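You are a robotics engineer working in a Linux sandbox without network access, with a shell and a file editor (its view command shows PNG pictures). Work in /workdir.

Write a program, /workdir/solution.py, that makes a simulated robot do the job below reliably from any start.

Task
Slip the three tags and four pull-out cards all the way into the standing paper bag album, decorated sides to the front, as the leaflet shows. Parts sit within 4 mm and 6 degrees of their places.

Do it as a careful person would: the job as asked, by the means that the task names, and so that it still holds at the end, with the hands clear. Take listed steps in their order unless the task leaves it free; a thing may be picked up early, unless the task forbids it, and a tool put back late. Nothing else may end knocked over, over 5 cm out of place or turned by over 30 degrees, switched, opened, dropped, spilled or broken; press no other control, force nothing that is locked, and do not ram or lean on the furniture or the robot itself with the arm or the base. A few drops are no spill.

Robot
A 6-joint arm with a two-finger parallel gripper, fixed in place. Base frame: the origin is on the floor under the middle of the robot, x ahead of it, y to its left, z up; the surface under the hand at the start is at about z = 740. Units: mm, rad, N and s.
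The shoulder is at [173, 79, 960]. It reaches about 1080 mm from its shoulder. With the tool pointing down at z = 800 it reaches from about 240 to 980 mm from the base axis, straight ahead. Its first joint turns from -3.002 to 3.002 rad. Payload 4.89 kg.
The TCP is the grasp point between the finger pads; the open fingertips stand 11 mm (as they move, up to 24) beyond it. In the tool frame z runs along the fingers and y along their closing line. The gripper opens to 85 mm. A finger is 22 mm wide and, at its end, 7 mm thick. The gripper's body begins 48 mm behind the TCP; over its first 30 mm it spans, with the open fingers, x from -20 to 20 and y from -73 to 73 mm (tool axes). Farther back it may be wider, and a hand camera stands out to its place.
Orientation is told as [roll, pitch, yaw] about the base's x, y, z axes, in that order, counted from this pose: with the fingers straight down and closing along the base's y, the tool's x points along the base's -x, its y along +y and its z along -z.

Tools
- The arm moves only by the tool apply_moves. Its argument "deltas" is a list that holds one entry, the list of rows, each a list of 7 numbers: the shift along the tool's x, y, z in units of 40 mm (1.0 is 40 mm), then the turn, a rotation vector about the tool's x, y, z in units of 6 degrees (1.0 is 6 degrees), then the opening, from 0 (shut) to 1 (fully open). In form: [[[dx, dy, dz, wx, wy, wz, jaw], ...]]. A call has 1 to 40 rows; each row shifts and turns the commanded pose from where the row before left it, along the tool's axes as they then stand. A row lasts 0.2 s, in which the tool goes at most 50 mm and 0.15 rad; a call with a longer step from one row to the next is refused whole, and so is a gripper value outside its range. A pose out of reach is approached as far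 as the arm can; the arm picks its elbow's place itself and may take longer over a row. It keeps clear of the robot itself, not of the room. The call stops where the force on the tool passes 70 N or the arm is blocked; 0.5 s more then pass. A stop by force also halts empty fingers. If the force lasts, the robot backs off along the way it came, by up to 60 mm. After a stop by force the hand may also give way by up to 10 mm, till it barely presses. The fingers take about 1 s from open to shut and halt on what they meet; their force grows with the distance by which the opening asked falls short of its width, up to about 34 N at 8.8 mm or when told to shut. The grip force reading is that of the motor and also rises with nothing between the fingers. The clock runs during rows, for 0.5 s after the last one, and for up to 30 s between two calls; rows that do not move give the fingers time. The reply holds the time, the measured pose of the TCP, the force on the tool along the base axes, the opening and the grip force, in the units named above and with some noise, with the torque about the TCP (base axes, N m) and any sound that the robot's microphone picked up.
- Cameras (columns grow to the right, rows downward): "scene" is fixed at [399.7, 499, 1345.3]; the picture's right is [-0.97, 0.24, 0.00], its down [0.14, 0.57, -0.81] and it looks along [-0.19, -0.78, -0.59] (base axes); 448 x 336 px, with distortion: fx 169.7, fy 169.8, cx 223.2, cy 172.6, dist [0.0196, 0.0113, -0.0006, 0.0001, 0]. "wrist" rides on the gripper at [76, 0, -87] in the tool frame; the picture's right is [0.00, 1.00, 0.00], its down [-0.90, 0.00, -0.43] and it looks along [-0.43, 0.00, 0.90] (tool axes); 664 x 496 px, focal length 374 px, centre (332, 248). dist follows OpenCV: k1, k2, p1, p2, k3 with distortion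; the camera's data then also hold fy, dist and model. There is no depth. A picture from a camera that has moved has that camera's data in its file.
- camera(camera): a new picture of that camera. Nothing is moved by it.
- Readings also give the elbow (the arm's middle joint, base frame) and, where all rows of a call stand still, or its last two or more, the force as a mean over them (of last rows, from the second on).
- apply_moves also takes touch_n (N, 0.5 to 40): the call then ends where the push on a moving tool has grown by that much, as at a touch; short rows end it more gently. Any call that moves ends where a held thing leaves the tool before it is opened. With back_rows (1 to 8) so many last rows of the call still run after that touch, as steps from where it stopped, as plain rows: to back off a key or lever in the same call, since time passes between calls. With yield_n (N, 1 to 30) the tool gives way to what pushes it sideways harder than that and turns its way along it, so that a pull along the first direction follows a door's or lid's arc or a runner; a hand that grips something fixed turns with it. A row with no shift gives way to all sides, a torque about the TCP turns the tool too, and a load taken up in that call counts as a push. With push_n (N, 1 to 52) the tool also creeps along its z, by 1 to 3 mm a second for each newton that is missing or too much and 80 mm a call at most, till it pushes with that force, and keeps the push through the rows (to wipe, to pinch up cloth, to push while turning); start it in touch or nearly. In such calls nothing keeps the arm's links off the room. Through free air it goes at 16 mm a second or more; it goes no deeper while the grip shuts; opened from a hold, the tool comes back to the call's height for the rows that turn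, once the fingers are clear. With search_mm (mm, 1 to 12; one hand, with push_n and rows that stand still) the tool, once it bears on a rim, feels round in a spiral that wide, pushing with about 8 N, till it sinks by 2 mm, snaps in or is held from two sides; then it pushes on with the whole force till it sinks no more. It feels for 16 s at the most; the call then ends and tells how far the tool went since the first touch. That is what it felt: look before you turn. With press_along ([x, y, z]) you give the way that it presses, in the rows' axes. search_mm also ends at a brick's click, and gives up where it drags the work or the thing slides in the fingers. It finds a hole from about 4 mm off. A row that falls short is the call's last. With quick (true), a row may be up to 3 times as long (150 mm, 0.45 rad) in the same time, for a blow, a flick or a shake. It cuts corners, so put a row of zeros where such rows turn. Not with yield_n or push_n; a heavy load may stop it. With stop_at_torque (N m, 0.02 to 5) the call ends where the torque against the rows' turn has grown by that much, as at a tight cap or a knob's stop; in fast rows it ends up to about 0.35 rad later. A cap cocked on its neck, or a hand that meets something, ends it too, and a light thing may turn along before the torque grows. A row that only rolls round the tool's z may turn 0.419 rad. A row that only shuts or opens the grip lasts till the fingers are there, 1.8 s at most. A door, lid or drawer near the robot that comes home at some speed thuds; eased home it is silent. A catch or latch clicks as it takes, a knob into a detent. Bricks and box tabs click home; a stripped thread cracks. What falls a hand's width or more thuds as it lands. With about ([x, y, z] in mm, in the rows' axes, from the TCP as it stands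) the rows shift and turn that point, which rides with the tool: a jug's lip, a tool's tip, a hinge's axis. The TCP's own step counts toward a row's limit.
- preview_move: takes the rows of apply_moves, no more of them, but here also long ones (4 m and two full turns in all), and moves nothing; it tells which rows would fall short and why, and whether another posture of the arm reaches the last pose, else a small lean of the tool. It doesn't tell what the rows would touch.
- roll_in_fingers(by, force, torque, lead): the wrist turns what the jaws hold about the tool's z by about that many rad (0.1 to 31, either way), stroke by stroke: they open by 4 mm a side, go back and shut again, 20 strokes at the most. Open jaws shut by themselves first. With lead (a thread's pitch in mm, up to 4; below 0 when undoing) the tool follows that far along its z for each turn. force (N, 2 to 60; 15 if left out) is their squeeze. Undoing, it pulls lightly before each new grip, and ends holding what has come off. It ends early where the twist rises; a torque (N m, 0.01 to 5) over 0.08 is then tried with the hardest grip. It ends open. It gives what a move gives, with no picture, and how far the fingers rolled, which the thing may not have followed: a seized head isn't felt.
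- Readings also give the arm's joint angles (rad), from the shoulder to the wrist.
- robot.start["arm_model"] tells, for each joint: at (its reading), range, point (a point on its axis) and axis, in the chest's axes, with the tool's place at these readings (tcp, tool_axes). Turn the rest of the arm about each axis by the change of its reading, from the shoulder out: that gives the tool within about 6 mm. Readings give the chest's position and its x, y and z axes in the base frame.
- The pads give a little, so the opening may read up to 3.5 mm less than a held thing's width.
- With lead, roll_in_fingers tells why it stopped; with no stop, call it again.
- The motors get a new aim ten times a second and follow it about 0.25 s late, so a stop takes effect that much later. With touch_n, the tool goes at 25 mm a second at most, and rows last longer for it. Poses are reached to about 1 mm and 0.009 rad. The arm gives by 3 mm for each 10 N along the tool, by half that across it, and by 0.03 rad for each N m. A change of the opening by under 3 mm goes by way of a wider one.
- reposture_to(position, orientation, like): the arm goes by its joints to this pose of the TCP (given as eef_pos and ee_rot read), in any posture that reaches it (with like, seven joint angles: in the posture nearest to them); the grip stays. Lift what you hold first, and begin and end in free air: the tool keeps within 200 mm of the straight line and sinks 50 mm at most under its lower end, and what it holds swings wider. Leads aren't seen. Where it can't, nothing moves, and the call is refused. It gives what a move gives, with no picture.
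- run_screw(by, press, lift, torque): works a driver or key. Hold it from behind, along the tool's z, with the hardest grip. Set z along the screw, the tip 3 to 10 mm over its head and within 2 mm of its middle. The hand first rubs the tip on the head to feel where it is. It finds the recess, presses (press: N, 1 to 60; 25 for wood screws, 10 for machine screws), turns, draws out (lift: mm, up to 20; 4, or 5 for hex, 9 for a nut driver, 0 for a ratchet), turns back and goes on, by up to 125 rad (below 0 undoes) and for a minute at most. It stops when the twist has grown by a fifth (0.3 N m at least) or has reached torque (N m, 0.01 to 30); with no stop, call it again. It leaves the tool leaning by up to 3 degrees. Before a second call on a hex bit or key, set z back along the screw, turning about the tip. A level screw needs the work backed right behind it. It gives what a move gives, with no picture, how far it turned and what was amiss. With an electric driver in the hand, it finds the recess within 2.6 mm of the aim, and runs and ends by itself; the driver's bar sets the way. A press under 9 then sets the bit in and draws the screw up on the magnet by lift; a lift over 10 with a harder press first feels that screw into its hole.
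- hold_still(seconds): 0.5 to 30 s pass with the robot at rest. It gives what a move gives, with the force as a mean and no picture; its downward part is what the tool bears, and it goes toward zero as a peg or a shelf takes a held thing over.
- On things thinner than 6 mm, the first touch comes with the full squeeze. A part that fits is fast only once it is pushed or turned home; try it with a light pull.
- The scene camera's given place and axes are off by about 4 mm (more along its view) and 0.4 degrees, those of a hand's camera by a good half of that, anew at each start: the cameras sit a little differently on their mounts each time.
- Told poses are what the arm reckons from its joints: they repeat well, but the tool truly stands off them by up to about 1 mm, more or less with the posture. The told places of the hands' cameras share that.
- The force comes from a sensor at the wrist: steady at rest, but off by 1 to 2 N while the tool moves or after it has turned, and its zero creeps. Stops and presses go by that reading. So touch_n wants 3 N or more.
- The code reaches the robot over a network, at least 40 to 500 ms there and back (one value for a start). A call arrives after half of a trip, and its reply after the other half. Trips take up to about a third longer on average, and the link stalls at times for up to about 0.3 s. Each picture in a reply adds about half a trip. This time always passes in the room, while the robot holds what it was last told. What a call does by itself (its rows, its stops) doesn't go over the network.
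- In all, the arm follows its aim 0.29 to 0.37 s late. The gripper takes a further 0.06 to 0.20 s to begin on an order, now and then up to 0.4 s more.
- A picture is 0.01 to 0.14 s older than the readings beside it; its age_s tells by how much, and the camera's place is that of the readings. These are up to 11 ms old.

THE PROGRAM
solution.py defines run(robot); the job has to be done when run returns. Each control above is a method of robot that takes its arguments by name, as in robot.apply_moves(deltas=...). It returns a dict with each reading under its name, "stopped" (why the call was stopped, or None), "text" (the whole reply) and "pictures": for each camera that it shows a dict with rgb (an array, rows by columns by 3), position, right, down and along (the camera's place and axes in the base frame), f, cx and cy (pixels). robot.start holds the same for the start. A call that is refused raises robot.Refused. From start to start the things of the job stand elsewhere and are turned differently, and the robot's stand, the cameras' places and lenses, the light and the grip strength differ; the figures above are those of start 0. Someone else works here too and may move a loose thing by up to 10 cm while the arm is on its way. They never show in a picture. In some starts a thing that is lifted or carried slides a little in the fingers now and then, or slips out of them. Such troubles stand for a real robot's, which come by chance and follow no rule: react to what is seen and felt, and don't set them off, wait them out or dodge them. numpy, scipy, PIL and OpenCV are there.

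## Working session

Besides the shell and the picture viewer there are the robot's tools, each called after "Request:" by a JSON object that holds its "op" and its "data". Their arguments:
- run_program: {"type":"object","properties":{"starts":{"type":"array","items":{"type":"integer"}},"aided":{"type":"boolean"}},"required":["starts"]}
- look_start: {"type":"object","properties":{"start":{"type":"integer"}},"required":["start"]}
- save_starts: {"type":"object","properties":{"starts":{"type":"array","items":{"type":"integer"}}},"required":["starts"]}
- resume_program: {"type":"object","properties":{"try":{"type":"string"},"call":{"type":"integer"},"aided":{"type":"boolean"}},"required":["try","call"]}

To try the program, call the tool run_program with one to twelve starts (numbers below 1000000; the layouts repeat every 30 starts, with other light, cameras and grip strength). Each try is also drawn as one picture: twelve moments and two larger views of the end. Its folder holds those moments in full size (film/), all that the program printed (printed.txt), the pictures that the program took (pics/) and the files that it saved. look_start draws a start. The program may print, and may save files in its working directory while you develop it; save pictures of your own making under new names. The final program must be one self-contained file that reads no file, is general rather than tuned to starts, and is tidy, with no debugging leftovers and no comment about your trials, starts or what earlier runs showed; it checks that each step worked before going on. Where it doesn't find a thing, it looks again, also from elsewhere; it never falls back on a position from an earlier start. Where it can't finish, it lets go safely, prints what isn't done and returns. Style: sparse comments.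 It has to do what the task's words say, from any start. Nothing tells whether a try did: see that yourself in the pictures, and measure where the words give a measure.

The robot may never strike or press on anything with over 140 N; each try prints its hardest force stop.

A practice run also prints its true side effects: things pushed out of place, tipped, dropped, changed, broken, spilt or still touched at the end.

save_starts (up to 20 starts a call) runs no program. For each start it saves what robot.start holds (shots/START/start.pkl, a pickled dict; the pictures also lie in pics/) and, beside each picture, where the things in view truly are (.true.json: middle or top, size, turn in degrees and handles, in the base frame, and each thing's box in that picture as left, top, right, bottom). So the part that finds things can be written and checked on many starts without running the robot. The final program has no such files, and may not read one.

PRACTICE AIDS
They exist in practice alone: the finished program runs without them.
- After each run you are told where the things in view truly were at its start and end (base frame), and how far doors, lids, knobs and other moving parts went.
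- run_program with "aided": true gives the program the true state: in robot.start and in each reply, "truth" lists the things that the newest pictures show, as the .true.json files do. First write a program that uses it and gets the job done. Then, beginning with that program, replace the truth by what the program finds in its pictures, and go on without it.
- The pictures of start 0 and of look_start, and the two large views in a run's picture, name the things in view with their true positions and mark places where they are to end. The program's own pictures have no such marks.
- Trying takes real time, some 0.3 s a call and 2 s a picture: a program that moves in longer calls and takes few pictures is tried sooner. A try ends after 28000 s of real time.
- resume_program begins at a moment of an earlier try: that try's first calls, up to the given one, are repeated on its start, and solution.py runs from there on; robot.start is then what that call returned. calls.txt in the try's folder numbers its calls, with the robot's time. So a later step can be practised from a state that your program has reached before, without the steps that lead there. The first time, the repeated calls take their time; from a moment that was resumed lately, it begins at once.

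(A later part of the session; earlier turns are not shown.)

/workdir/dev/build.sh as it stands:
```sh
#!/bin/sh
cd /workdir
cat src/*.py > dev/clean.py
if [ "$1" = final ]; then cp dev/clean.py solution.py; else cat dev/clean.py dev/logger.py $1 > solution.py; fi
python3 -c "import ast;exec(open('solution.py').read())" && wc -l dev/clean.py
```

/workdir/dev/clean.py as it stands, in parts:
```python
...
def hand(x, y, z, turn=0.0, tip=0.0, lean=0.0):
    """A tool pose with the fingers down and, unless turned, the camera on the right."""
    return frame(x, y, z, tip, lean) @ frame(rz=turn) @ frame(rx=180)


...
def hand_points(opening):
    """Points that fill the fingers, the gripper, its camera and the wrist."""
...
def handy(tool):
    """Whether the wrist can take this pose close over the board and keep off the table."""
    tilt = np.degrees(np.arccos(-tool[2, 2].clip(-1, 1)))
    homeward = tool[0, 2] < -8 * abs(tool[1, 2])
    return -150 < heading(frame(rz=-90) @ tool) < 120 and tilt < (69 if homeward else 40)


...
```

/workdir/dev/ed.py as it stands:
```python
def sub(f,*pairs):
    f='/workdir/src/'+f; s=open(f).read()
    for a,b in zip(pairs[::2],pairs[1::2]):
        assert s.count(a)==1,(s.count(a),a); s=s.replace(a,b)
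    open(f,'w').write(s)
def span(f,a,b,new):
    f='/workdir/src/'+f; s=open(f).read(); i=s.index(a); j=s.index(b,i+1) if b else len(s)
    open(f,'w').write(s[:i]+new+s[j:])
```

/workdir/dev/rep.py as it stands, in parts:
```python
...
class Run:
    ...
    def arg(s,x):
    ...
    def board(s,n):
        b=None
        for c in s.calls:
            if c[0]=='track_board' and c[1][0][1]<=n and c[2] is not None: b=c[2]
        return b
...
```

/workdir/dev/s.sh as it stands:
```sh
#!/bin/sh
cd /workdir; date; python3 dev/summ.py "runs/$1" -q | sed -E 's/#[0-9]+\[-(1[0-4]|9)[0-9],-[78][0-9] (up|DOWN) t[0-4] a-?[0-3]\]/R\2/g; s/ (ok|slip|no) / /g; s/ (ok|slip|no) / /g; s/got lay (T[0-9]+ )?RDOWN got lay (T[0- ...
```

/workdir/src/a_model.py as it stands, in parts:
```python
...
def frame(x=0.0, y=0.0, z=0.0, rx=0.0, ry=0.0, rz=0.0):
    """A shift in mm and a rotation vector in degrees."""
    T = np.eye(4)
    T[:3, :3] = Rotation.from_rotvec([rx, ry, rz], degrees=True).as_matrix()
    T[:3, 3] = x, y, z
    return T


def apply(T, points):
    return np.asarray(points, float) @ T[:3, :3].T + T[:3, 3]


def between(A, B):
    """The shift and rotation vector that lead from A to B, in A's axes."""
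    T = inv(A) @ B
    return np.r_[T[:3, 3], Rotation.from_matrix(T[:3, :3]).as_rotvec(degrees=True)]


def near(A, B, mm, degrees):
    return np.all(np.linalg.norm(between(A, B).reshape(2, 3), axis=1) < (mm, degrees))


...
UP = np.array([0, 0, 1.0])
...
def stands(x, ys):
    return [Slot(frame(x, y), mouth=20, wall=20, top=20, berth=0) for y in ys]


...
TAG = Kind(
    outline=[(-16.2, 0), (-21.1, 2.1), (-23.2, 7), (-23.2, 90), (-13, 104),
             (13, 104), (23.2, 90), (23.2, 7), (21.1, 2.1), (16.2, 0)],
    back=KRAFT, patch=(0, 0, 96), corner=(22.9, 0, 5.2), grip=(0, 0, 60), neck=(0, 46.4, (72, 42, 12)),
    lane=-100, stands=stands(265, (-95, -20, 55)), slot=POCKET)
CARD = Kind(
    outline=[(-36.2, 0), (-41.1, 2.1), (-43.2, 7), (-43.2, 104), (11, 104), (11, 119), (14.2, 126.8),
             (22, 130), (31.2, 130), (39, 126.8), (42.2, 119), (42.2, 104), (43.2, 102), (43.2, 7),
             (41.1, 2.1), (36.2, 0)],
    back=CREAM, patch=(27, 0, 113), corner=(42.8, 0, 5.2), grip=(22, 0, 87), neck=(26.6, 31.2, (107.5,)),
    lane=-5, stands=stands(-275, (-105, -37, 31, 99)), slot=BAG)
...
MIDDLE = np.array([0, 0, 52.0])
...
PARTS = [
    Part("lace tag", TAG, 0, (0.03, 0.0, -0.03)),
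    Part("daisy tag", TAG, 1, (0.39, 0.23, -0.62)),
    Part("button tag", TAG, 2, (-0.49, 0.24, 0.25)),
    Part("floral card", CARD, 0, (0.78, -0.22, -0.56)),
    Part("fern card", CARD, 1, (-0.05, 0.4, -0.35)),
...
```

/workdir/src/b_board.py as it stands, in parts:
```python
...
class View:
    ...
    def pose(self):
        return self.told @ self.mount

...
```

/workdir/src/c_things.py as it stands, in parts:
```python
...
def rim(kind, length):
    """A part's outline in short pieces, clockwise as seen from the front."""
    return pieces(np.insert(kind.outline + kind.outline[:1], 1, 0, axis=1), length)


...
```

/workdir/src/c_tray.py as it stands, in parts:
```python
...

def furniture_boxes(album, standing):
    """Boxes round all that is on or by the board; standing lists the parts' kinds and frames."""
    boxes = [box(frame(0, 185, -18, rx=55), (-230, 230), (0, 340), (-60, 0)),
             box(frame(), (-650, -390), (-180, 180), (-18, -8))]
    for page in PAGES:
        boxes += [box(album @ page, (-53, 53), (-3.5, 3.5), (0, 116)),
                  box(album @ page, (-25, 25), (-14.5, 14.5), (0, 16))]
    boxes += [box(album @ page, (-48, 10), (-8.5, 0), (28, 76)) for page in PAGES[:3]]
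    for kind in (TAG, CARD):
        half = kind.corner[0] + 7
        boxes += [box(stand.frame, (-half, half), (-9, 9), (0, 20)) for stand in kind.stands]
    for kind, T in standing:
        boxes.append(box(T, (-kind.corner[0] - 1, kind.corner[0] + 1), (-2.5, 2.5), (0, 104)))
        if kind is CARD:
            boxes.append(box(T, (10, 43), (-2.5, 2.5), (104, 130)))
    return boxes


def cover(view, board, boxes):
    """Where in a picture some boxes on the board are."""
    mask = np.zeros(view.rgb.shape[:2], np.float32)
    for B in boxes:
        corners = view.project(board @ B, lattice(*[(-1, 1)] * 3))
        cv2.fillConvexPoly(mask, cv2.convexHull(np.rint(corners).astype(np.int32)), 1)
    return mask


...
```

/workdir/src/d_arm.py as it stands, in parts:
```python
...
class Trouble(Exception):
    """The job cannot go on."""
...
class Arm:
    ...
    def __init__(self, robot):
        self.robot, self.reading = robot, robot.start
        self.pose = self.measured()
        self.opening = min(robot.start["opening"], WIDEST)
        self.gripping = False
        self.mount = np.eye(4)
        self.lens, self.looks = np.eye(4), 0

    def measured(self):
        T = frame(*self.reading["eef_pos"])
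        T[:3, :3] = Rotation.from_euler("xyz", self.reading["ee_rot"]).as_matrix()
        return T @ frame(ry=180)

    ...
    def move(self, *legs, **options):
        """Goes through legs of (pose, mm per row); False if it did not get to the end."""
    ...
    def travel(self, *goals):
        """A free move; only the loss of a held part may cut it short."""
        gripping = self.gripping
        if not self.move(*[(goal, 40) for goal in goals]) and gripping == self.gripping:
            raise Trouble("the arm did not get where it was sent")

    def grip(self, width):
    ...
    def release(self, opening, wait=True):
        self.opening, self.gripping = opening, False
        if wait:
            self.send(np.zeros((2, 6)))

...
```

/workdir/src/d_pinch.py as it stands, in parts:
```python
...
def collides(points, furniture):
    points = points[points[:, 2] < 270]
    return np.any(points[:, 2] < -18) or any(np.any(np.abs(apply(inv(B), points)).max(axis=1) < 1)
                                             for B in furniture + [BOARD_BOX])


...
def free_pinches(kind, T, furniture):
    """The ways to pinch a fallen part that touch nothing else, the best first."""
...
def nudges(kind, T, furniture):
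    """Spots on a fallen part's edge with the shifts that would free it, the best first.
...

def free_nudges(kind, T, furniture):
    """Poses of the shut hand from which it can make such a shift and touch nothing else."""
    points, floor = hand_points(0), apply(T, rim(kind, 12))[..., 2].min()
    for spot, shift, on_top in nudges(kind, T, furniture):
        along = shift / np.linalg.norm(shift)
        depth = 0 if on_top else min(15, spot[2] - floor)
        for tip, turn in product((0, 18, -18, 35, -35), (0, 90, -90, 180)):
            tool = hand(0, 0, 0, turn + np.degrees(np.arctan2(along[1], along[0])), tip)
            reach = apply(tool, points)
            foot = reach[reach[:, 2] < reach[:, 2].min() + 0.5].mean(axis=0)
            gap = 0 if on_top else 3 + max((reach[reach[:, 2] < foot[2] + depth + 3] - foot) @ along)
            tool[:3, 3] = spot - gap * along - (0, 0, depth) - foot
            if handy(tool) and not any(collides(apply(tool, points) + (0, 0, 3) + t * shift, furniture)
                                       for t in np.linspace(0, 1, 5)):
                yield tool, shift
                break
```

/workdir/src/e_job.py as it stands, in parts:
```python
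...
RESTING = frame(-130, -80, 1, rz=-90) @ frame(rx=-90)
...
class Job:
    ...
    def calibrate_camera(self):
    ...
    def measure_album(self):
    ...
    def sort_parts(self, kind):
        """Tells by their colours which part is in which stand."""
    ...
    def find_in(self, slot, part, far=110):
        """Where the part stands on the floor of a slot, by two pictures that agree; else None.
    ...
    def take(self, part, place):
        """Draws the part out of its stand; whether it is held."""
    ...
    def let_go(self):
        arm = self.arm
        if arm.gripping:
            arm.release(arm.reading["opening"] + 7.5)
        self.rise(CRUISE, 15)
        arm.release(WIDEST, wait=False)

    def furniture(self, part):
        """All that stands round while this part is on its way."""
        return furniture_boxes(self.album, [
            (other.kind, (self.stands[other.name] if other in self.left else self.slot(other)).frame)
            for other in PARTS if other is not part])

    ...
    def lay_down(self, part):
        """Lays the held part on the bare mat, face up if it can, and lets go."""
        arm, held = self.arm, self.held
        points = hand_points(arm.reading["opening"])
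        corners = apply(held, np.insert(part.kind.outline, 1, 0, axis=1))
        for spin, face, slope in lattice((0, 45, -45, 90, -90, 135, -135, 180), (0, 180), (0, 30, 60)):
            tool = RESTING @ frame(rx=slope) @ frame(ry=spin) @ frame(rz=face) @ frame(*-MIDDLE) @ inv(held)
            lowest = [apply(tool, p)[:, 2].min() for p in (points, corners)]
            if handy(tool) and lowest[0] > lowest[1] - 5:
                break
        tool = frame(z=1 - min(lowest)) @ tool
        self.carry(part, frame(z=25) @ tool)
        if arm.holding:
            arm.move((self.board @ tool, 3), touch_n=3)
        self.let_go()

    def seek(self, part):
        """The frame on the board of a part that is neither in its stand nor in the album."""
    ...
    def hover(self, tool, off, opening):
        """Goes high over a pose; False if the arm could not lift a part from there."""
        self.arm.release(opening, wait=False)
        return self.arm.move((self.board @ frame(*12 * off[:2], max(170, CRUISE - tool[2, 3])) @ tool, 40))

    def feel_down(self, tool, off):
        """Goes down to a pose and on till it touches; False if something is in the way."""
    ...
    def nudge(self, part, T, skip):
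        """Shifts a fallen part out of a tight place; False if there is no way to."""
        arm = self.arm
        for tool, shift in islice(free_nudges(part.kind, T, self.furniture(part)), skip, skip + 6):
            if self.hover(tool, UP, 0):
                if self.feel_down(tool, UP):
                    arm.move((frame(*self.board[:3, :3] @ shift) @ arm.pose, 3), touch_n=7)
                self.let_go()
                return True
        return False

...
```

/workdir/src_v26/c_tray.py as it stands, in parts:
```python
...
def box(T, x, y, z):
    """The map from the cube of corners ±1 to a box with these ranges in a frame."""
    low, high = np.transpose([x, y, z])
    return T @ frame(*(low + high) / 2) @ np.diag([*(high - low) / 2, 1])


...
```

Request:
{"op": "run_program", "data": {"starts": [31,33,35,37,41,42], "aided": true}}

```text
start 31: the program ran to its end; ended at 1382 s after 541 calls; force stops 0; side effects: none; picture: runs/026_start31/film.png
truly, at the start (base frame, mm): floral pull-out middle [661.0, 205.0, 823.0], turned -90.0 degrees; fern pull-out middle [525.0, 205.0, 823.0], turned -90.0 degrees; dotted pull-out middle [729.0, 205.0, 823.0], turned -90.0 degrees; striped pull-out middle [593.0, 205.0, 823.0], turned -90.0 degrees; lace bookmark middle [533.0, -335.0, 810.0], turned -90.0 degrees; daisy bookmark middle [683.0, -335.0, 810.0], turned -90.0 degrees; button bookmark middle [609.0, -335.0, 810.0], turned -90.0 degrees; zigzag bag album middle [683.0, -70.0, 816.0], turned -90.0 degrees; pocket project board middle [630.0, -70.0, 759.0], turned -90.0 degrees; album pocket leaflet middle [910.0, -96.0, 873.0], turned -91.0 degrees
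truly, at the end (base frame, mm): floral pull-out middle [686.0, 78.0, 827.0], turned -73.0 degrees; fern pull-out middle [619.0, 88.0, 759.0], turned -108.0 degrees; dotted pull-out middle [729.0, 205.0, 823.0], turned -90.0 degrees; striped pull-out middle [593.0, 205.0, 823.0], turned -90.0 degrees; lace bookmark middle [674.0, 94.0, 842.0], turned -72.0 degrees; daisy bookmark middle [684.0, 0.0, 842.0], turned -108.0 degrees; button bookmark middle [674.0, -104.0, 842.0], turned -71.0 degrees; zigzag bag album middle [683.0, -70.0, 816.0], turned -90.0 degrees; pocket project board middle [630.0, -70.0, 759.0], turned -90.0 degrees
Stopped: the fern card lies where the fingers cannot get at it. Not in the album: fern card, dotted card, striped card.

start 33: the program ran to its end; ended at 538 s after 282 calls; force stops 0; side effects: none; picture: runs/026_start33/film.png
truly, at the start (base frame, mm): floral pull-out middle [661.0, 205.0, 823.0], turned -90.0 degrees; fern pull-out middle [525.0, 205.0, 823.0], turned -90.0 degrees; dotted pull-out middle [729.0, 205.0, 823.0], turned -90.0 degrees; striped pull-out middle [593.0, 205.0, 823.0], turned -90.0 degrees; lace bookmark middle [533.0, -335.0, 810.0], turned -90.0 degrees; daisy bookmark middle [684.0, -335.0, 810.0], turned -90.0 degrees; button bookmark middle [609.0, -335.0, 810.0], turned -90.0 degrees; zigzag bag album middle [683.0, -70.0, 816.0], turned -90.0 degrees; pocket project board middle [630.0, -70.0, 759.0], turned -90.0 degrees
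truly, at the end (base frame, mm): floral pull-out middle [685.0, 78.0, 827.0], turned -72.0 degrees; fern pull-out middle [685.0, -19.0, 827.0], turned -108.0 degrees; dotted pull-out middle [685.0, -121.0, 827.0], turned -72.0 degrees; striped pull-out middle [684.0, -220.0, 827.0], turned -108.0 degrees; lace bookmark middle [672.0, 95.0, 842.0], turned -72.0 degrees; daisy bookmark middle [684.0, 0.0, 842.0], turned -108.0 degrees; button bookmark middle [672.0, -104.0, 842.0], turned -72.0 degrees; zigzag bag album middle [683.0, -70.0, 816.0], turned -90.0 degrees; pocket project board middle [630.0, -70.0, 759.0], turned -90.0 degrees
All tags and cards are in the album.

start 35: the program ran to its end; ended at 1490 s after 702 calls; force stops 0; side effects: none; picture: runs/026_start35/film.png
truly, at the start (base frame, mm): floral pull-out middle [661.0, 205.0, 823.0], turned -90.0 degrees; fern pull-out middle [525.0, 205.0, 823.0], turned -90.0 degrees; dotted pull-out middle [729.0, 205.0, 823.0], turned -90.0 degrees; striped pull-out middle [593.0, 205.0, 823.0], turned -90.0 degrees; lace bookmark middle [533.0, -335.0, 810.0], turned -90.0 degrees; daisy bookmark middle [683.0, -335.0, 810.0], turned -90.0 degrees; button bookmark middle [609.0, -335.0, 810.0], turned -90.0 degrees; zigzag bag album middle [683.0, -70.0, 816.0], turned -90.0 degrees; pocket project board middle [630.0, -70.0, 759.0], turned -90.0 degrees
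truly, at the end (base frame, mm): floral pull-out middle [685.0, 78.0, 827.0], turned -72.0 degrees; fern pull-out middle [685.0, -19.0, 827.0], turned -109.0 degrees; dotted pull-out middle [685.0, -119.0, 827.0], turned -73.0 degrees; striped pull-out middle [683.0, -220.0, 827.0], turned -108.0 degrees; lace bookmark middle [672.0, 94.0, 842.0], turned -72.0 degrees; daisy bookmark middle [684.0, 1.0, 842.0], turned -108.0 degrees; button bookmark middle [674.0, -103.0, 842.0], turned -72.0 degrees; zigzag bag album middle [683.0, -70.0, 816.0], turned -90.0 degrees; pocket project board middle [630.0, -70.0, 759.0], turned -90.0 degrees
All tags and cards are in the album.

start 37: the program ran to its end; ended at 63 s after 35 calls; force stops 0; side effects: none; picture: runs/026_start37/film.png
truly, at the start (base frame, mm): floral pull-out middle [711.0, 155.0, 823.0], turned -90.0 degrees; fern pull-out middle [575.0, 155.0, 823.0], turned -90.0 degrees; dotted pull-out middle [779.0, 155.0, 823.0], turned -90.0 degrees; striped pull-out middle [643.0, 155.0, 823.0], turned -90.0 degrees; lace bookmark middle [583.0, -385.0, 810.0], turned -90.0 degrees; daisy bookmark middle [734.0, -385.0, 810.0], turned -90.0 degrees; button bookmark middle [659.0, -385.0, 810.0], turned -90.0 degrees; zigzag bag album middle [733.0, -120.0, 816.0], turned -90.0 degrees; pocket project board middle [680.0, -120.0, 759.0], turned -90.0 degrees
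truly, at the end (base frame, mm): floral pull-out middle [711.0, 155.0, 823.0], turned -90.0 degrees; fern pull-out middle [575.0, 155.0, 823.0], turned -90.0 degrees; dotted pull-out middle [779.0, 155.0, 823.0], turned -90.0 degrees; striped pull-out middle [643.0, 155.0, 823.0], turned -90.0 degrees; lace bookmark middle [640.0, -172.0, 760.0], turned -90.0 degrees; daisy bookmark middle [734.0, -385.0, 810.0], turned -90.0 degrees; button bookmark middle [659.0, -385.0, 810.0], turned -90.0 degrees; zigzag bag album middle [733.0, -120.0, 816.0], turned -90.0 degrees; album pocket leaflet middle [972.0, -120.0, 873.0], turned -90.0 degrees; pocket project board middle [680.0, -120.0, 759.0], turned -90.0 degrees
Stopped: the arm did not get where it was sent. Not in the album: lace tag, daisy tag, button tag, floral card, fern card, dotted card, striped card.

start 41: the program ran to its end; ended at 316 s after 146 calls; force stops 0; side effects: none; picture: runs/026_start41/film.png
truly, at the start (base frame, mm): floral pull-out middle [711.0, 255.0, 823.0], turned -90.0 degrees; fern pull-out middle [575.0, 255.0, 823.0], turned -90.0 degrees; dotted pull-out middle [779.0, 255.0, 823.0], turned -90.0 degrees; striped pull-out middle [643.0, 255.0, 823.0], turned -90.0 degrees; lace bookmark middle [583.0, -285.0, 810.0], turned -90.0 degrees; daisy bookmark middle [734.0, -285.0, 810.0], turned -90.0 degrees; button bookmark middle [659.0, -285.0, 810.0], turned -90.0 degrees; zigzag bag album middle [733.0, -20.0, 816.0], turned -90.0 degrees
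truly, at the end (base frame, mm): floral pull-out middle [716.0, 243.0, 782.0], turned -91.0 degrees; fern pull-out middle [575.0, 255.0, 823.0], turned -90.0 degrees; dotted pull-out middle [781.0, 255.0, 823.0], turned -90.0 degrees; striped pull-out middle [643.0, 255.0, 823.0], turned -90.0 degrees; lace bookmark middle [722.0, 146.0, 842.0], turned -71.0 degrees; daisy bookmark middle [735.0, 51.0, 842.0], turned -107.0 degrees; button bookmark middle [722.0, -53.0, 842.0], turned -72.0 degrees; zigzag bag album middle [733.0, -20.0, 816.0], turned -90.0 degrees; pocket project board middle [680.0, -20.0, 759.0], turned -90.0 degrees
Stopped: the floral card lies where the fingers cannot get at it. Not in the album: floral card, fern card, dotted card, striped card.

start 42: the program ran to its end; ended at 818 s after 377 calls; force stops 0; side effects: none; picture: runs/026_start42/film.png
truly, at the start (base frame, mm): floral pull-out middle [661.0, 205.0, 823.0], turned -90.0 degrees; fern pull-out middle [525.0, 205.0, 823.0], turned -90.0 degrees; dotted pull-out middle [729.0, 205.0, 823.0], turned -90.0 degrees; striped pull-out middle [593.0, 205.0, 823.0], turned -90.0 degrees; lace bookmark middle [533.0, -335.0, 810.0], turned -90.0 degrees; daisy bookmark middle [684.0, -335.0, 810.0], turned -90.0 degrees; button bookmark middle [609.0, -335.0, 810.0], turned -90.0 degrees; zigzag bag album middle [683.0, -70.0, 816.0], turned -90.0 degrees; pocket project board middle [630.0, -70.0, 759.0], turned -90.0 degrees; album pocket leaflet middle [916.0, -8.0, 873.0], turned -89.0 degrees
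truly, at the end (base frame, mm): floral pull-out middle [685.0, 78.0, 827.0], turned -72.0 degrees; fern pull-out middle [686.0, -21.0, 827.0], turned -108.0 degrees; dotted pull-out middle [684.0, -119.0, 827.0], turned -72.0 degrees; striped pull-out middle [685.0, -221.0, 827.0], turned -108.0 degrees; lace bookmark middle [672.0, 94.0, 842.0], turned -72.0 degrees; daisy bookmark middle [684.0, 1.0, 842.0], turned -108.0 degrees; button bookmark middle [672.0, -103.0, 842.0], turned -72.0 degrees; zigzag bag album middle [683.0, -70.0, 816.0], turned -90.0 degrees; pocket project board middle [630.0, -70.0, 759.0], turned -90.0 degrees
All tags and cards are in the album.
```

```bash
cd /workdir && dev/s.sh '026_*'; tail -25 runs/026_start37/log.txt | cut -c1-260
```

```text
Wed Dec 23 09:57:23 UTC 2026
runs/026_start31 
  flor: DROP(-136,28,174) #58[-118,-27 DOWN t1 a-73] FLIPGOT e1 ok 
  fern: DROP(-140,-80,60) #105[-138,-25 up t9 a90] NUDGETRUE #112[-154,-24 up t1 a78] NUDGETRUE #119[-160,-23 up t1 a75] NUDGETRUE #126[-162,-24 up t1 a74] NUDGETRUE #133[-166,-25 up t1 a75] NUDGETRUE #140[-166,-24 up t1 a75] NUDGETRUE #147[-165,-24 up t1 a75] NUDGETRUE #154[-165,-24 up t1 a75] NUDGETRUE #161[-165,-24 up t1 a75] NUDGETRUE #168[-163,-24 up t1 a74] NUDGETRUE #175[-160,-23 up t1 a74] NUDGETRUE #182[-160,-23 up t1 a74] NUDGETRUE #189[-160,-23 up t1 a74] NUDGETRUE #196[-161,-23 up t1
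runs/026_start33 
  lace: DROP(-166,-100,80) #25[-147,-39 up t3 a70] LAYGOT e-0 
runs/026_start35 
  butt: DROP(43,12,175) #47[38,28 up t71 a108] got e-0 ok 
  flor: DROP(-143,-5,100) #78[-136,-57 DOWN t1 a-86] T44 NUDGETRUE #84[-137,-57 DOWN t1 a-86] FLIPGOT e1 ok 
  fern: DROP(-58,11,178) #131[-52,30 up t73 a73] T90 NUDGETRUE #137[-52,30 up t73 a73] got e-0 ok 
  dott: DROP(60,46,167) #172[90,-28 DOWN t1 a-74] NUDGETRUE #179[69,-42 DOWN t1 a-73] FLIPGOT e-2 ok 
  stri: DROP(156,-5,88) #230[165,-64 DOWN t1 a-83] NUDGETRUE #237[161,-64 DOWN t1 a-83] FLIPGOT e0 ok ok
runs/026_start37 
  lace: SLIP143
runs/026_start41 
  flor: DROP(-262,4,61) #58[-263,24 up t13 a89] NUDGEFALSE
runs/026_start42 
  fern: DROP(-79,-35,60) #69[-63,-21 up t1 a59] NUDGETRUE #76[-49,-35 up t1 a53] LAYGOT e1 ok 
  dott: DROP(-17,-3,60) #118[-14,15 up t73 a88] got e0 ok 
  39.8 #10 move 16 {} [475.8, -365.8, 981.0] F [1.7, 0.1, 3.2] T [0.07, 0.32, -0.06] open 85.0 [] 
  39.8 #11 look off [ 0.32 -0.92 -1.92  0.01  0.28  0.03]
  39.8 #11 track_board [-0.28 -0.02 -0.02  0.05 -0.04 -0.02]
  39.8 #11 fit_edges (array([-1.  ,  0.47, -0.  ,  1.01,  0.  , -0.  ]), np.float64(0.79))
  39.8 #11 fit_part ('lace tag', 0.09)
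  41.3 #11 move 3 {} [474.6, -409.8, 977.8] F [1.1, 0.1, 2.7] T [0.04, 0.23, -0.07] open 85.0 [] 
  41.3 #12 look off [ 0.2   0.72  0.43 -0.28 -0.38  0.28]
  41.3 #12 track_board [ 0.02 -0.11  0.33  0.02  0.01  0.02]
  41.3 #12 fit_edges (array([ 0.6, -1.6,  0. ,  0. ,  0. , -0. ]), np.float64(0.79))
  41.3 #12 fit_part ('lace tag', 0.05)
  41.3 #12 << find_in [264.8 -95.    0.    0.    0.    0. ]
  41.3 #12 >> take lace tag
  43.3 #12 move 5 {} [586.3, -384.6, 927.5] F [-0.9, -0.3, 2.4] T [0.11, -0.19, -0.02] open 32.5 [] 
  43.3 #13 look off [ 0.   -0.96 -0.06 -0.03  0.42 -0.19]
  43.3 #13 track_board [ 0.22  0.13 -0.15 -0.04 -0.01  0.  ]
  48.0 #13 move 19 {'touch_n': 5} [585.6, -384.5, 843.1] F [1.1, -0.2, -0.2] T [0.06, 0.18, 0.02] open 32.5 [] 
  49.7 #13 move 2 {} [585.3, -384.5, 843.1] F [-1.2, -0.1, 0.2] T [0.02, 0.2, -0.01] open 3.5 [] 
  49.7 #14 look off [-0.54 -0.09 -0.7   0.09 -0.07 -0.14]
  49.7 #14 track_board [-0.17 -0.06  0.2   0.   -0.    0.02]
  52.1 #14 move 7 {} [585.9, -384.4, 903.2] F [1.2, -0.7, -0.5] T [0.11, 0.17, -0.03] open 3.1 [] 
  52.1 #14 << take True
  55.9 #14 move 18 {} [596.6, -7.9, 900.8] F [0.5, 1.0, 0.0] T [-0.05, 0.12, 0.01] open 0.0 ['stopped in row 15: the held thing left the tool; the commanded pose is'] SLIPPED
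  58.0 #14 move 7 {} [594.6, -10.6, 978.8] F [0.0, -0.3, -0.9] T [0.05, 0.07, -0.03] open 0.0 [] 
  61.8 #14 move 15 {} [774.9, -122.7, 1065.1] F [-0.3, 0.3, -2.6] T [-0.14, 0.1, 0.03] open 85.0 [] 
  63.2 #14 move 4 {} [775.4, -122.7, 1108.0] F [-0.6, 0.5, -3.1] T [-0.16, 0.08, 0.03] open 85.0 [] 
```

```bash
cd /workdir && grep -A8 '>> nudge' runs/026_start31/log.txt | grep -v 'look off' | cut -c1-220 | head -50; for s in 35 42; do echo $s; grep -A8 '>> nudge' runs/026_start$s/log.txt | grep -v 'look off' | cut -c1-220; done; grep -h -m1 'left the tool' runs/026_start37/calls.txt | cut -c1-400
```

```text
 523.7 #105 >> nudge fern card
 532.4 #105 move 11 {} [571.6, 12.4, 978.3] F [-5.0, -0.6, 1.3] T [0.17, -0.77, 0.16] open 0.0 [] 
 540.6 #105 move 38 {'touch_n': 5} [570.5, 12.3, 793.7] F [-0.2, 0.5, 0.2] T [-0.08, -0.04, 0.02] open 0.0 [] 
 544.2 #106 move 15 {'touch_n': 3} [570.9, 12.4, 782.1] F [0.1, -0.3, -0.1] T [0.03, 0.01, -0.02] open 0.0 ['stopped in row 14: the force on the tool changed by as much as was ask'] 
 548.9 #106 move 20 {'touch_n': 7} [552.4, 63.4, 783.4] F [0.7, -2.0, 3.1] T [0.05, -0.06, -0.01] open 0.0 [] 
 552.5 #106 move 15 {} [552.1, 63.9, 977.9] F [-0.1, 0.3, -0.3] T [-0.03, 0.0, -0.01] open 0.0 [] 
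 552.5 #106 << nudge True
 555.6 #106 move 12 {} [589.5, -289.5, 1058.7] F [2.4, 0.6, -1.9] T [-0.13, 0.44, -0.05] open 85.3 [] 
--
 573.3 #112 >> nudge fern card
 583.1 #112 move 13 {} [560.8, 36.4, 978.4] F [-0.8, -0.4, -0.2] T [0.07, -0.13, 0.04] open 0.0 [] 
 591.4 #112 move 38 {'touch_n': 5} [561.6, 36.0, 793.9] F [0.4, 0.2, 0.2] T [-0.02, 0.08, -0.01] open 0.0 [] 
 595.0 #113 move 15 {'touch_n': 3} [560.0, 36.9, 782.0] F [-0.7, 0.5, 0.3] T [-0.07, -0.11, -0.01] open 0.0 ['stopped in row 14: the force on the tool changed by as much as was ask'] 
 599.7 #113 move 20 {'touch_n': 7} [552.8, 90.7, 783.4] F [1.3, -2.5, 3.9] T [0.03, 0.1, -0.01] open 0.0 [] 
 603.4 #113 move 15 {} [552.0, 91.0, 978.1] F [0.4, 0.1, 0.7] T [-0.02, 0.07, -0.01] open 0.0 [] 
 603.4 #113 << nudge True
 606.9 #113 move 14 {} [589.7, -290.2, 1058.6] F [3.1, -0.4, -1.9] T [-0.02, 0.53, -0.11] open 85.3 [] 
--
 624.6 #119 >> nudge fern card
 638.1 #119 move 13 {} [558.9, 45.1, 978.1] F [0.6, -0.1, 0.2] T [0.02, 0.08, 0.02] open 0.0 [] 
 646.4 #119 move 38 {'touch_n': 5} [559.8, 45.3, 793.5] F [0.3, 0.5, -0.1] T [-0.08, 0.06, 0.01] open 0.0 [] 
 650.0 #120 move 15 {'touch_n': 3} [558.3, 45.9, 782.1] F [-0.1, 0.0, 0.9] T [0.02, -0.02, 0.0] open 0.0 ['stopped in row 14: the force on the tool changed by as much as was ask'] 
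 654.6 #120 move 20 {'touch_n': 7} [553.8, 99.6, 783.2] F [-0.2, -2.4, 3.0] T [0.01, 0.02, -0.02] open 0.0 [] 
 658.3 #120 move 15 {} [554.2, 99.4, 978.9] F [-0.1, -0.4, -0.7] T [0.04, -0.02, -0.03] open 0.0 [] 
 658.3 #120 << nudge True
 661.8 #120 move 14 {} [589.1, -291.6, 1057.5] F [2.7, -0.5, -1.9] T [0.0, 0.46, -0.12] open 85.3 [] 
--
 679.7 #126 >> nudge fern card
 691.5 #126 move 6 {} [648.6, 28.2, 978.6] F [3.4, 0.4, -0.9] T [-0.11, 0.43, -0.12] open 0.0 [] 
 699.7 #126 move 38 {'touch_n': 5} [649.7, 27.8, 796.4] F [-0.7, 0.2, -0.5] T [-0.03, -0.13, -0.01] open 0.0 [] 
 703.5 #127 move 16 {'touch_n': 3} [647.9, 28.4, 784.3] F [0.2, 0.3, 1.1] T [-0.04, 0.04, 0.0] open 0.0 ['stopped in row 15: the force on the tool changed by as much as was ask'] 
 708.2 #127 move 20 {'touch_n': 7} [636.7, 82.6, 785.5] F [0.0, -1.0, 2.5] T [0.08, 0.06, 0.01] open 0.0 [] 
 711.7 #127 move 14 {} [637.0, 81.2, 978.9] F [-0.5, -0.8, 0.3] T [0.12, -0.06, 0.01] open 0.0 [] 
 711.7 #127 << nudge True
 714.6 #127 move 11 {} [588.9, -291.3, 1058.4] F [-0.2, -1.5, -0.8] T [0.19, 0.04, -0.09] open 84.8 [] 
--
 732.3 #133 >> nudge fern card
 746.6 #133 move 17 {} [548.1, 121.5, 979.8] F [-2.7, -0.5, 0.9] T [0.11, -0.27, 0.11] open 0.0 [] 
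 754.9 #133 move 38 {'touch_n': 5} [548.2, 121.4, 798.7] F [0.3, 0.2, 0.5] T [-0.02, 0.1, -0.02] open 0.0 [] 
 759.3 #134 move 17 {'touch_n': 3} [548.0, 121.2, 781.2] F [-0.8, 0.3, 0.4] T [-0.03, -0.12, -0.02] open 0.0 ['stopped in row 17: the force on the tool changed by as much as was ask'] 
 763.9 #134 move 20 {'touch_n': 7} [603.2, 125.0, 781.6] F [-0.4, 0.1, 1.9] T [0.0, 0.06, 0.0] open 0.0 [] 
 767.6 #134 move 15 {} [603.1, 124.9, 977.2] F [0.3, -0.6, -0.6] T [0.08, -0.01, 0.04] open 0.0 [] 
 767.6 #134 << nudge True
 771.6 #134 move 17 {} [588.7, -290.9, 1059.2] F [2.9, -1.5, -2.6] T [0.12, 0.55, -0.15] open 85.3 [] 
--
 789.3 #140 >> nudge fern card
 803.7 #140 move 9 {} [544.6, 106.1, 979.2] F [4.1, -1.2, -2.7] T [0.08, 0.64, -0.14] open 0.0 [] 
 812.0 #140 move 38 {'touch_n': 5} [545.0, 106.2, 794.1] F [0.1, 0.4, 0.4] T [-0.06, 0.03, 0.01] open 0.0 [] 
 816.0 #141 move 16 {'touch_n': 3} [543.6, 106.7, 782.1] F [1.0, 0.3, 0.1] T [-0.06, 0.15, 0.0] open 0.0 ['stopped in row 16: the force on the tool changed by as much as was ask'] 
 817.5 #141 move 20 {'touch_n': 7} [548.9, 102.6, 783.6] F [0.2, -1.7, 2.4] T [0.05, -0.18, -0.02] open 0.0 ['stopped in row 4: the force on the tool changed by as much as was aske'] 
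35
 348.8 #78 >> nudge floral card
 358.8 #78 move 13 {} [602.5, 122.9, 978.0] F [0.0, -0.7, 0.6] T [0.1, 0.07, 0.09] open 0.0 [] 
 366.9 #78 move 38 {'touch_n': 5} [600.9, 123.5, 802.4] F [-0.2, -0.2, 0.5] T [0.07, -0.04, 0.01] open 0.0 ['stopped in row 38: the force on the tool changed by as much as was ask'] 
 370.3 #78 move 13 {} [600.8, 123.8, 977.9] F [0.2, 0.5, -0.5] T [-0.06, 0.01, -0.03] open 0.0 [] 
 370.3 #78 << nudge True
 373.8 #78 move 14 {} [590.6, -290.6, 1058.7] F [0.2, 0.0, -2.3] T [0.01, 0.22, 0.09] open 85.3 [] 
 373.8 #79 track_board [-0.34  0.06  0.56 -0.04  0.01  0.02]
 377.9 #79 move 15 {} [725.8, -219.7, 1018.5] F [-0.8, -1.3, -3.7] T [0.2, 0.12, 0.27] open 85.3 [] 
--
 669.3 #131 >> nudge fern card
 686.9 #131 move 7 {} [640.2, -82.1, 978.8] F [-1.8, -2.2, -0.7] T [0.25, -0.12, 0.38] open 0.0 [] 
 693.3 #131 move 34 {'touch_n': 5} [640.8, -83.2, 847.6] F [-0.8, -0.6, 0.2] T [0.06, -0.05, 0.02] open 0.0 ['stopped in row 29: the force on the tool changed by as much as was ask'] 
 696.0 #131 move 10 {} [640.2, -82.8, 978.4] F [0.3, -0.3, -1.1] T [0.05, -0.05, 0.01] open 0.0 [] 
 696.0 #131 << nudge True
 698.4 #131 move 8 {} [590.1, -289.4, 1059.4] F [1.0, -0.3, -0.7] T [0.05, 0.15, -0.08] open 85.3 [] 
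 698.4 #132 track_board [ 0.07  0.08  0.18  0.01 -0.08 -0.02]
 702.4 #132 move 15 {} [725.3, -221.0, 1018.1] F [-0.9, 0.4, -2.3] T [-0.05, 0.01, 0.12] open 85.3 [] 
--
 872.9 #172 >> nudge dotted card
 880.4 #172 move 11 {} [635.6, -204.1, 978.7] F [-0.6, -2.3, -3.7] T [0.35, -0.04, 0.37] open 0.0 [] 
 888.7 #172 move 38 {'touch_n': 5} [636.9, -202.3, 795.7] F [0.3, 0.7, 1.0] T [-0.08, 0.1, -0.02] open 0.0 [] 
 892.9 #173 move 16 {'touch_n': 3} [634.7, -205.0, 783.2] F [0.4, -0.3, 1.4] T [0.08, 0.0, 0.03] open 0.0 [] 
 895.6 #173 move 20 {'touch_n': 7} [620.9, -184.7, 783.0] F [-0.2, 2.5, 4.3] T [0.07, 0.06, 0.0] open 0.0 ['stopped in row 11: the force on the tool changed by as much as was ask'] 
 899.4 #173 move 15 {} [620.3, -184.9, 977.2] F [-1.0, 0.8, -0.3] T [-0.11, -0.13, -0.06] open 0.0 [] 
 899.4 #173 << nudge True
 902.5 #173 move 12 {} [589.9, -290.4, 1057.8] F [-1.2, 1.6, 1.6] T [-0.22, -0.31, -0.09] open 85.3 [] 
--
1210.1 #230 >> nudge striped card
1217.9 #230 move 10 {} [569.9, -291.4, 977.7] F [-1.8, -0.2, -2.6] T [0.04, -0.03, 0.27] open 0.0 [] 
1226.2 #230 move 38 {'touch_n': 5} [569.7, -291.5, 793.3] F [0.5, -1.4, -0.6] T [0.2, 0.07, 0.01] open 0.0 [] 
1229.9 #231 move 15 {'touch_n': 3} [569.5, -290.9, 781.4] F [-0.8, 0.2, 0.9] T [-0.04, -0.13, 0.01] open 0.0 ['stopped in row 14: the force on the tool changed by as much as was ask'] 
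1234.7 #231 move 20 {'touch_n': 7} [544.2, -241.7, 783.0] F [1.1, -1.2, 2.4] T [-0.07, 0.03, -0.01] open 0.0 [] 
1238.4 #231 move 15 {} [544.9, -241.8, 978.1] F [0.6, 0.0, -0.3] T [-0.01, 0.09, -0.02] open 0.0 [] 
1238.4 #231 << nudge True
1241.3 #231 move 11 {} [591.2, -290.7, 1057.9] F [1.3, 1.3, 0.3] T [-0.17, 0.07, -0.1] open 85.3 [] 
42
 354.9 #69 >> nudge fern card
 366.1 #69 move 10 {} [652.2, 21.9, 978.5] F [3.6, 5.4, 0.7] T [-0.66, 0.48, -0.49] open 0.0 [] 
 374.8 #69 move 38 {'touch_n': 5} [652.0, 21.9, 798.7] F [0.2, 0.0, -0.4] T [-0.01, 0.01, 0.01] open 0.0 [] 
 379.7 #70 move 17 {'touch_n': 3} [651.0, 22.0, 783.8] F [-0.2, -0.2, 2.3] T [0.04, -0.07, 0.02] open 0.0 [] 
 382.6 #70 move 20 {'touch_n': 7} [638.9, 1.6, 784.0] F [-1.9, -2.5, 2.8] T [-0.02, -0.04, -0.01] open 0.0 ['stopped in row 11: the force on the tool changed by as much as was ask'] 
 386.4 #70 move 14 {} [639.6, 3.3, 976.0] F [0.2, 0.1, -0.7] T [0.0, -0.04, 0.0] open 0.0 [] 
 386.4 #70 << nudge True
 389.7 #70 move 11 {} [591.4, -288.1, 1056.7] F [-2.4, 1.1, 0.5] T [-0.11, -0.38, 0.07] open 85.3 [] 
```

```bash
cd /workdir && grep -h -m2 'left the tool' -r runs/026_start37/ --include=*.txt | cut -c1-400; python3 - <<'EOF'
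import pickle,glob
for f in sorted(glob.glob('/workdir/runs/021_start*/v*.pkl')):
    d=pickle.load(open(f,'rb'))
    if d.get('stopped') and 'left' in d['stopped']: print(d['text']); break
for f in sorted(glob.glob('/workdir/runs/026_start31/v*.pkl')):
    d=pickle.load(open(f,'rb'))
    if d.get('stopped'): print(d['stopped']); break
EOF
cat > /tmp/e.py <<'EOF'
exec(open('/workdir/dev/ed.py').read())
sub('d_arm.py','''                    self.gripping = False
                return False''','''                    self.pose, self.gripping = self.measured(), False
                return False''',
'''        if not self.move(*[(goal, 40) for goal in goals]) and gripping == self.gripping:
            raise Trouble("the arm did not get where it was sent")
''','''        for legs in (goals, goals[-1:], goals[-1:]):
            if self.move(*[(goal, 40) for goal in legs]) or gripping != self.gripping:
                return
            if self.reading["stopped"] or not near(self.pose, goals[-1], 40, 10):
                break
        raise Trouble("the arm did not get where it was sent")
''')
EOF
python3 /tmp/e.py
cat > dev/push.py <<'EOF'

def _run(robot):
    job = Job(robot); arm = job.arm
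    job.calibrate_camera()
    for kind in (CARD, TAG): job.sort_parts(kind)
    part = PARTS[4]
    job.measure_album()
    place = job.find_in(job.stands[part.name], part)
    job.take(part, place)
    arm.travel(job.board @ frame(-100, -105, 60) @ inv(job.held), job.board @ frame(-60, -130, 3, rx=-30) @ inv(job.held))
    arm.release(60); job.let_go()
    T = job.seek(part)
    for mode, turn, tip in [(m, t, p) for t, p in ((0, 0), (90, 0), (0, 20), (90, 20)) for m in ('deep', 'push', 'push8')]:
        mid = apply(T, MIDDLE); s = -np.sign(mid[0]) * np.sign(T[0, 0])
        along = T[:3, 0] * s * (1, 1, 0); spot = apply(T, (-43.2 * s, 0, 55)); shift = 55 * along
        a = np.degrees(np.arctan2(along[1], along[0]))
        for tt in (turn, turn + 180):
            tool = frame(rz=a) @ hand(0, 0, 0, tt, tip)
            if handy(tool): break
        reach = apply(tool, hand_points(0))
        foot = reach[reach[:, 2] < reach[:, 2].min() + 0.5].mean(axis=0)
        gap = 3 + max((reach[reach[:, 2] < foot[2] + 3] - foot) @ along)
        tool[:3, 3] = spot - gap * along - foot
        job.hover(tool, UP, 0); job.feel_down(tool, UP)
        goal = frame(*job.board[:3, :3] @ shift) @ arm.pose
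        if mode == 'deep':
            arm.move((frame(z=-2) @ arm.pose, 1)); arm.move((frame(z=-2) @ goal, 3), touch_n=14)
        else:
            arm.move((arm.pose, 1), (arm.pose, 1), (arm.pose, 1), (goal, 3), push_n=4 if mode == 'push' else 8, press_along=list(map(float, -arm.pose[2, :3])))
            arm.pose = arm.measured()
        job.let_go()
        T2 = job.seek(part)
        print(mode, turn, tip, round((apply(T2, MIDDLE) - mid) @ along), round(between(T, T2)[4]), between(np.eye(4), job.board)[:2].round(1))
        T = T2
EOF
dev/build.sh dev/push.py
```

```text
  55.9 #14 move 18 {} [596.6, -7.9, 900.8] F [0.5, 1.0, 0.0] T [-0.05, 0.12, 0.01] open 0.0 ['stopped in row 15: the held thing left the tool; the commanded pose is'] SLIPPED
time: 385.5
eef_pos: [639.7, -226.8, 1049.8]
ee_rot: [0.002, 0.0, 1.255]
force: [0.0, -0.2, -0.1]
wrist_torque: [0.01, -0.02, -0.02]
opening: 0.0
grip_force: 30.6
joint angles: [-0.59, 0.295, 0.0, 1.468, 1.761, 1.571, -1.845]
elbow: [166.0, -63.1, 1366.9]
joints allow a turn about the tool's z of: [4.887, -1.222]
chest position: [0.0, 0.0, 960.0]
chest axes: [[1.0, 0.0, 0.0], [0.0, 1.0, 0.0], [0.0, 0.0, 1.0]]
heard: thud
stopped in row 6: the held thing left the tool; the commanded pose is now the measured one
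1288 dev/clean.py
```

Request:
{"op": "run_program", "data": {"starts": [31], "aided": true}}

```text
start 31: the program ran to its end; ended at 691 s after 266 calls; force stops 0; side effects: none; picture: runs/027_start31/film.png
truly, at the start (base frame, mm): floral pull-out middle [661.0, 205.0, 823.0], turned -90.0 degrees; fern pull-out middle [525.0, 205.0, 823.0], turned -90.0 degrees; dotted pull-out middle [729.0, 205.0, 823.0], turned -90.0 degrees; striped pull-out middle [593.0, 205.0, 823.0], turned -90.0 degrees; lace bookmark middle [533.0, -335.0, 810.0], turned -90.0 degrees; daisy bookmark middle [683.0, -335.0, 810.0], turned -90.0 degrees; button bookmark middle [609.0, -335.0, 810.0], turned -90.0 degrees; zigzag bag album middle [683.0, -70.0, 816.0], turned -90.0 degrees; pocket project board middle [630.0, -70.0, 759.0], turned -90.0 degrees; album pocket leaflet middle [910.0, -96.0, 873.0], turned -91.0 degrees
truly, at the end (base frame, mm): floral pull-out middle [661.0, 205.0, 823.0], turned -90.0 degrees; fern pull-out middle [569.0, -42.0, 759.0], turned -91.0 degrees; dotted pull-out middle [729.0, 205.0, 823.0], turned -90.0 degrees; striped pull-out middle [593.0, 205.0, 823.0], turned -90.0 degrees; lace bookmark middle [534.0, -335.0, 810.0], turned -90.0 degrees; daisy bookmark middle [684.0, -335.0, 810.0], turned -90.0 degrees; button bookmark middle [609.0, -335.0, 810.0], turned -90.0 degrees; zigzag bag album middle [683.0, -70.0, 816.0], turned -90.0 degrees; pocket project board middle [630.0, -70.0, 759.0], turned -90.0 degrees; album pocket leaflet middle [910.0, -96.0, 873.0], turned -91.0 degrees
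deep 0 0 22 0 [629.5 -69.2]
push 0 0 52 0 [629.4 -69.5]
push8 0 0 49 0 [629.5 -69.4]
deep 90 0 0 0 [629.5 -69.4]
push 90 0 1 0 [629.4 -69.1]
push8 90 0 2 0 [629.6 -69.3]
deep 0 20 53 0 [629.7 -69.3]
push 0 20 52 3 [629.5 -69.1]
push8 0 20 51 0 [629.5 -69. ]
deep 90 20 51 2 [629.4 -69.2]
push 90 20 49 -4 [629.7 -69.5]
push8 90 20 48 0 [629.3 -69.3]
```

```bash
cd /workdir && cat > /tmp/e.py <<'EOF'
exec(open('/workdir/dev/ed.py').read())
span('c_tray.py','''    for kind, T in standing:''','''

def cover''','''    return boxes + [B for kind, T in standing for B in part_boxes(kind, T)]
''')
sub('c_tray.py','''def furniture_boxes(''','''def part_boxes(kind, T):
    half = kind.corner[0] + 1
    body, tab = box(T, (-half, half), (-3.5, 3.5), (0, 104)), box(T, (10, 43), (-3.5, 3.5), (104, 130))
    return [body, tab] if kind is CARD else [body]


def furniture_boxes(''')
span('d_pinch.py','def free_nudges',None,'''def free_nudges(kind, T, furniture):
    """Poses of the shut hand from which it can make such a shift and touch nothing else.

    Only a corner of the fingertips catches an edge that lies flat on the ground.
    """
    points, floor = hand_points(0), apply(T, rim(kind, 12))[..., 2].min()
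    for spot, shift, on_top in nudges(kind, T, furniture):
        along = shift / np.linalg.norm(shift)
        depth = 0 if on_top else min(15, spot[2] - floor)
        grounded = spot[2] - depth < 3
        leans = (0, 18) if grounded and depth < 8 else (0, 18, -18, -30, 30)
        for lean, tip, turn in product(leans, (20, -20, 33, -33), (0, 90, -90, 180)):
            tool = frame(rz=np.degrees(np.arctan2(along[1], along[0]))) @ hand(0, 0, 0, turn, tip, lean)
            if not handy(tool):
                continue
            reach = apply(tool, points)
            foot = reach[reach[:, 2] < reach[:, 2].min() + 0.5].mean(axis=0)
            gap = 0 if on_top else 4 + max((reach[reach[:, 2] < foot[2] + depth + 3] - foot) @ along)
            tool[:3, 3] = spot - gap * along - depth * UP - foot
            start = apply(tool, points) + 3 * UP
            if not collides(start, furniture + part_boxes(kind, T)):
                if not any(collides(start + t * shift, furniture) for t in (1, 0.75, 0.5, 0.25)):
                    yield tool, shift, grounded
                    break
''')
span('e_job.py','''        for tool, shift in islice(free_nudges''','''                self.let_go()
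                return True''','''        for tool, shift, grounded in islice(free_nudges(part.kind, T, self.furniture(part)), skip, skip + 6):
            if self.hover(tool, UP, 0):
                if self.feel_down(tool, UP):
                    press = dict(push_n=4, press_along=(-arm.pose[2, :3]).tolist()) if grounded else {}
                    arm.move((frame(*self.board[:3, :3] @ shift) @ arm.pose, 3), touch_n=12, **press)
''')
EOF
python3 /tmp/e.py; dev/build.sh dev/drop.py
cat > dev/nud.py <<'EOF'
exec(open('/workdir/dev/rep.py').read())
import time
for a in sys.argv[1:]:
  for d in sorted(glob.glob(a)):
    r=Run(d); seen=[]
    for c in r.calls:
        if c[0]!='find_stray' or c[2] is None: continue
        T=c[2]; part=r.arg(c[1][3]); fb=c[1][2]
        if any(near(T,s,4,4) for s in seen) or near(T@frame(*MIDDLE),RESTING,25,400): continue
        seen.append(T)
        fb=[B@np.diag([1,1.4,1,1]) if abs(np.linalg.norm(B[:3,1])-2.5)<.01 else B for B in fb]
        t=time.time(); p=list(islice(free_pinches(part.kind,T,fb),12)); t1=time.time()-t
        if len(p)>1: continue
        t=time.time(); n=list(islice(free_nudges(part.kind,T,fb),6))
        print(d[5:],c[1][0][-1][1],part.name[:4],apply(T,MIDDLE).round(),'tilt',round(np.degrees(np.arccos(abs(T[2,1])))),'pinches',len(p),'nudges',len(n),[(x[0][:3,3].round(),x[1][:2].round(),bool(x[2])) for x in n[:1]],round(time.time()-t,1))
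EOF
python3 dev/nud.py 'runs/021_*' 'runs/024_*' 'runs/025_*' 'runs/026_*'
```

```text
1299 dev/clean.py
024_start33 86 flor [-108.   36.   45.] tilt 83 pinches 0 nudges 3 [(array([-103.,   35.,  114.]), array([ -1., -55.]), False)] 8.1
024_start39 58 flor [-138.   34.   45.] tilt 87 pinches 0 nudges 3 [(array([-111.,   39.,  114.]), array([  5., -55.]), False)] 6.9
024_start41 135 dott [-137.  -14.   11.] tilt 9 pinches 0 nudges 6 [(array([-83., -52.,  28.]), array([-52., -18.]), True)] 4.4
025_start31 211 stri [144. -38.   9.] tilt 9 pinches 0 nudges 6 [(array([121.,  27.,  29.]), array([  5., -54.]), True)] 4.1
025_start31 250 stri [142. -42.   9.] tilt 9 pinches 0 nudges 6 [(array([129.,  24.,  29.]), array([  5., -54.]), True)] 3.8
025_start33 94 flor [-136.  -18.    9.] tilt 9 pinches 0 nudges 6 [(array([-72.,  21.,  28.]), array([-51., -22.]), True)] 5.3
025_start33 159 flor [-133.  -21.    9.] tilt 9 pinches 0 nudges 6 [(array([-75., -52.,  26.]), array([-51., -21.]), True)] 4.2
025_start34 220 fern [-113.  -35.    1.] tilt 1 pinches 1 nudges 6 [(array([-106.,   25.,   28.]), array([  0., -55.]), True)] 0.7
025_start34 262 dott [ 63. -20.   8.] tilt 10 pinches 0 nudges 6 [(array([121., -50.,  24.]), array([-51., -21.]), True)] 4.8
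025_start34 327 dott [ 63. -24.   8.] tilt 10 pinches 0 nudges 6 [(array([121., -54.,  24.]), array([-51., -21.]), True)] 4.0
025_start35 78 flor [-142.  -18.   10.] tilt 10 pinches 0 nudges 6 [(array([-214.,   -9.,   28.]), array([55., -1.]), True)] 4.7
025_start35 143 flor [-140.  -22.    9.] tilt 9 pinches 0 nudges 6 [(array([-86., -59.,  28.]), array([-52., -18.]), True)] 4.4
025_start42 118 dott [ 30. -26.   9.] tilt 9 pinches 0 nudges 6 [(array([-26.,  16.,  28.]), array([ 54., -10.]), True)] 3.4
025_start42 157 dott [ 32. -29.   1.] tilt 1 pinches 0 nudges 6 [(array([-16.,  14.,  26.]), array([ 54., -11.]), True)] 1.9
025_start42 196 dott [ 32. -33.   1.] tilt 1 pinches 0 nudges 6 [(array([-15.,  13.,  26.]), array([ 47., -29.]), True)] 2.1
026_start31 105 fern [-138.  -25.    9.] tilt 9 pinches 0 nudges 6 [(array([-81., -58.,  26.]), array([-52., -19.]), True)] 5.6
026_start31 112 fern [-154.  -24.    1.] tilt 1 pinches 0 nudges 6 [(array([-195.,   12.,   28.]), array([ 54., -11.]), True)] 2.4
026_start31 119 fern [-160.  -23.    1.] tilt 1 pinches 0 nudges 6 [(array([-199.,   15.,   28.]), array([ 53., -14.]), True)] 2.9
026_start31 133 fern [-166.  -25.    1.] tilt 1 pinches 0 nudges 6 [(array([-119.,  -72.,   26.]), array([-55.,  -5.]), True)] 3.5
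026_start41 58 flor [-263.   24.   22.] tilt 13 pinches 0 nudges 4 [(array([-318.,   15.,   36.]), array([55., -1.]), False)] 41.6
026_start42 69 fern [-63. -21.   1.] tilt 1 pinches 0 nudges 6 [(array([-98.,  20.,  27.]), array([ 47., -28.]), True)] 2.1
```

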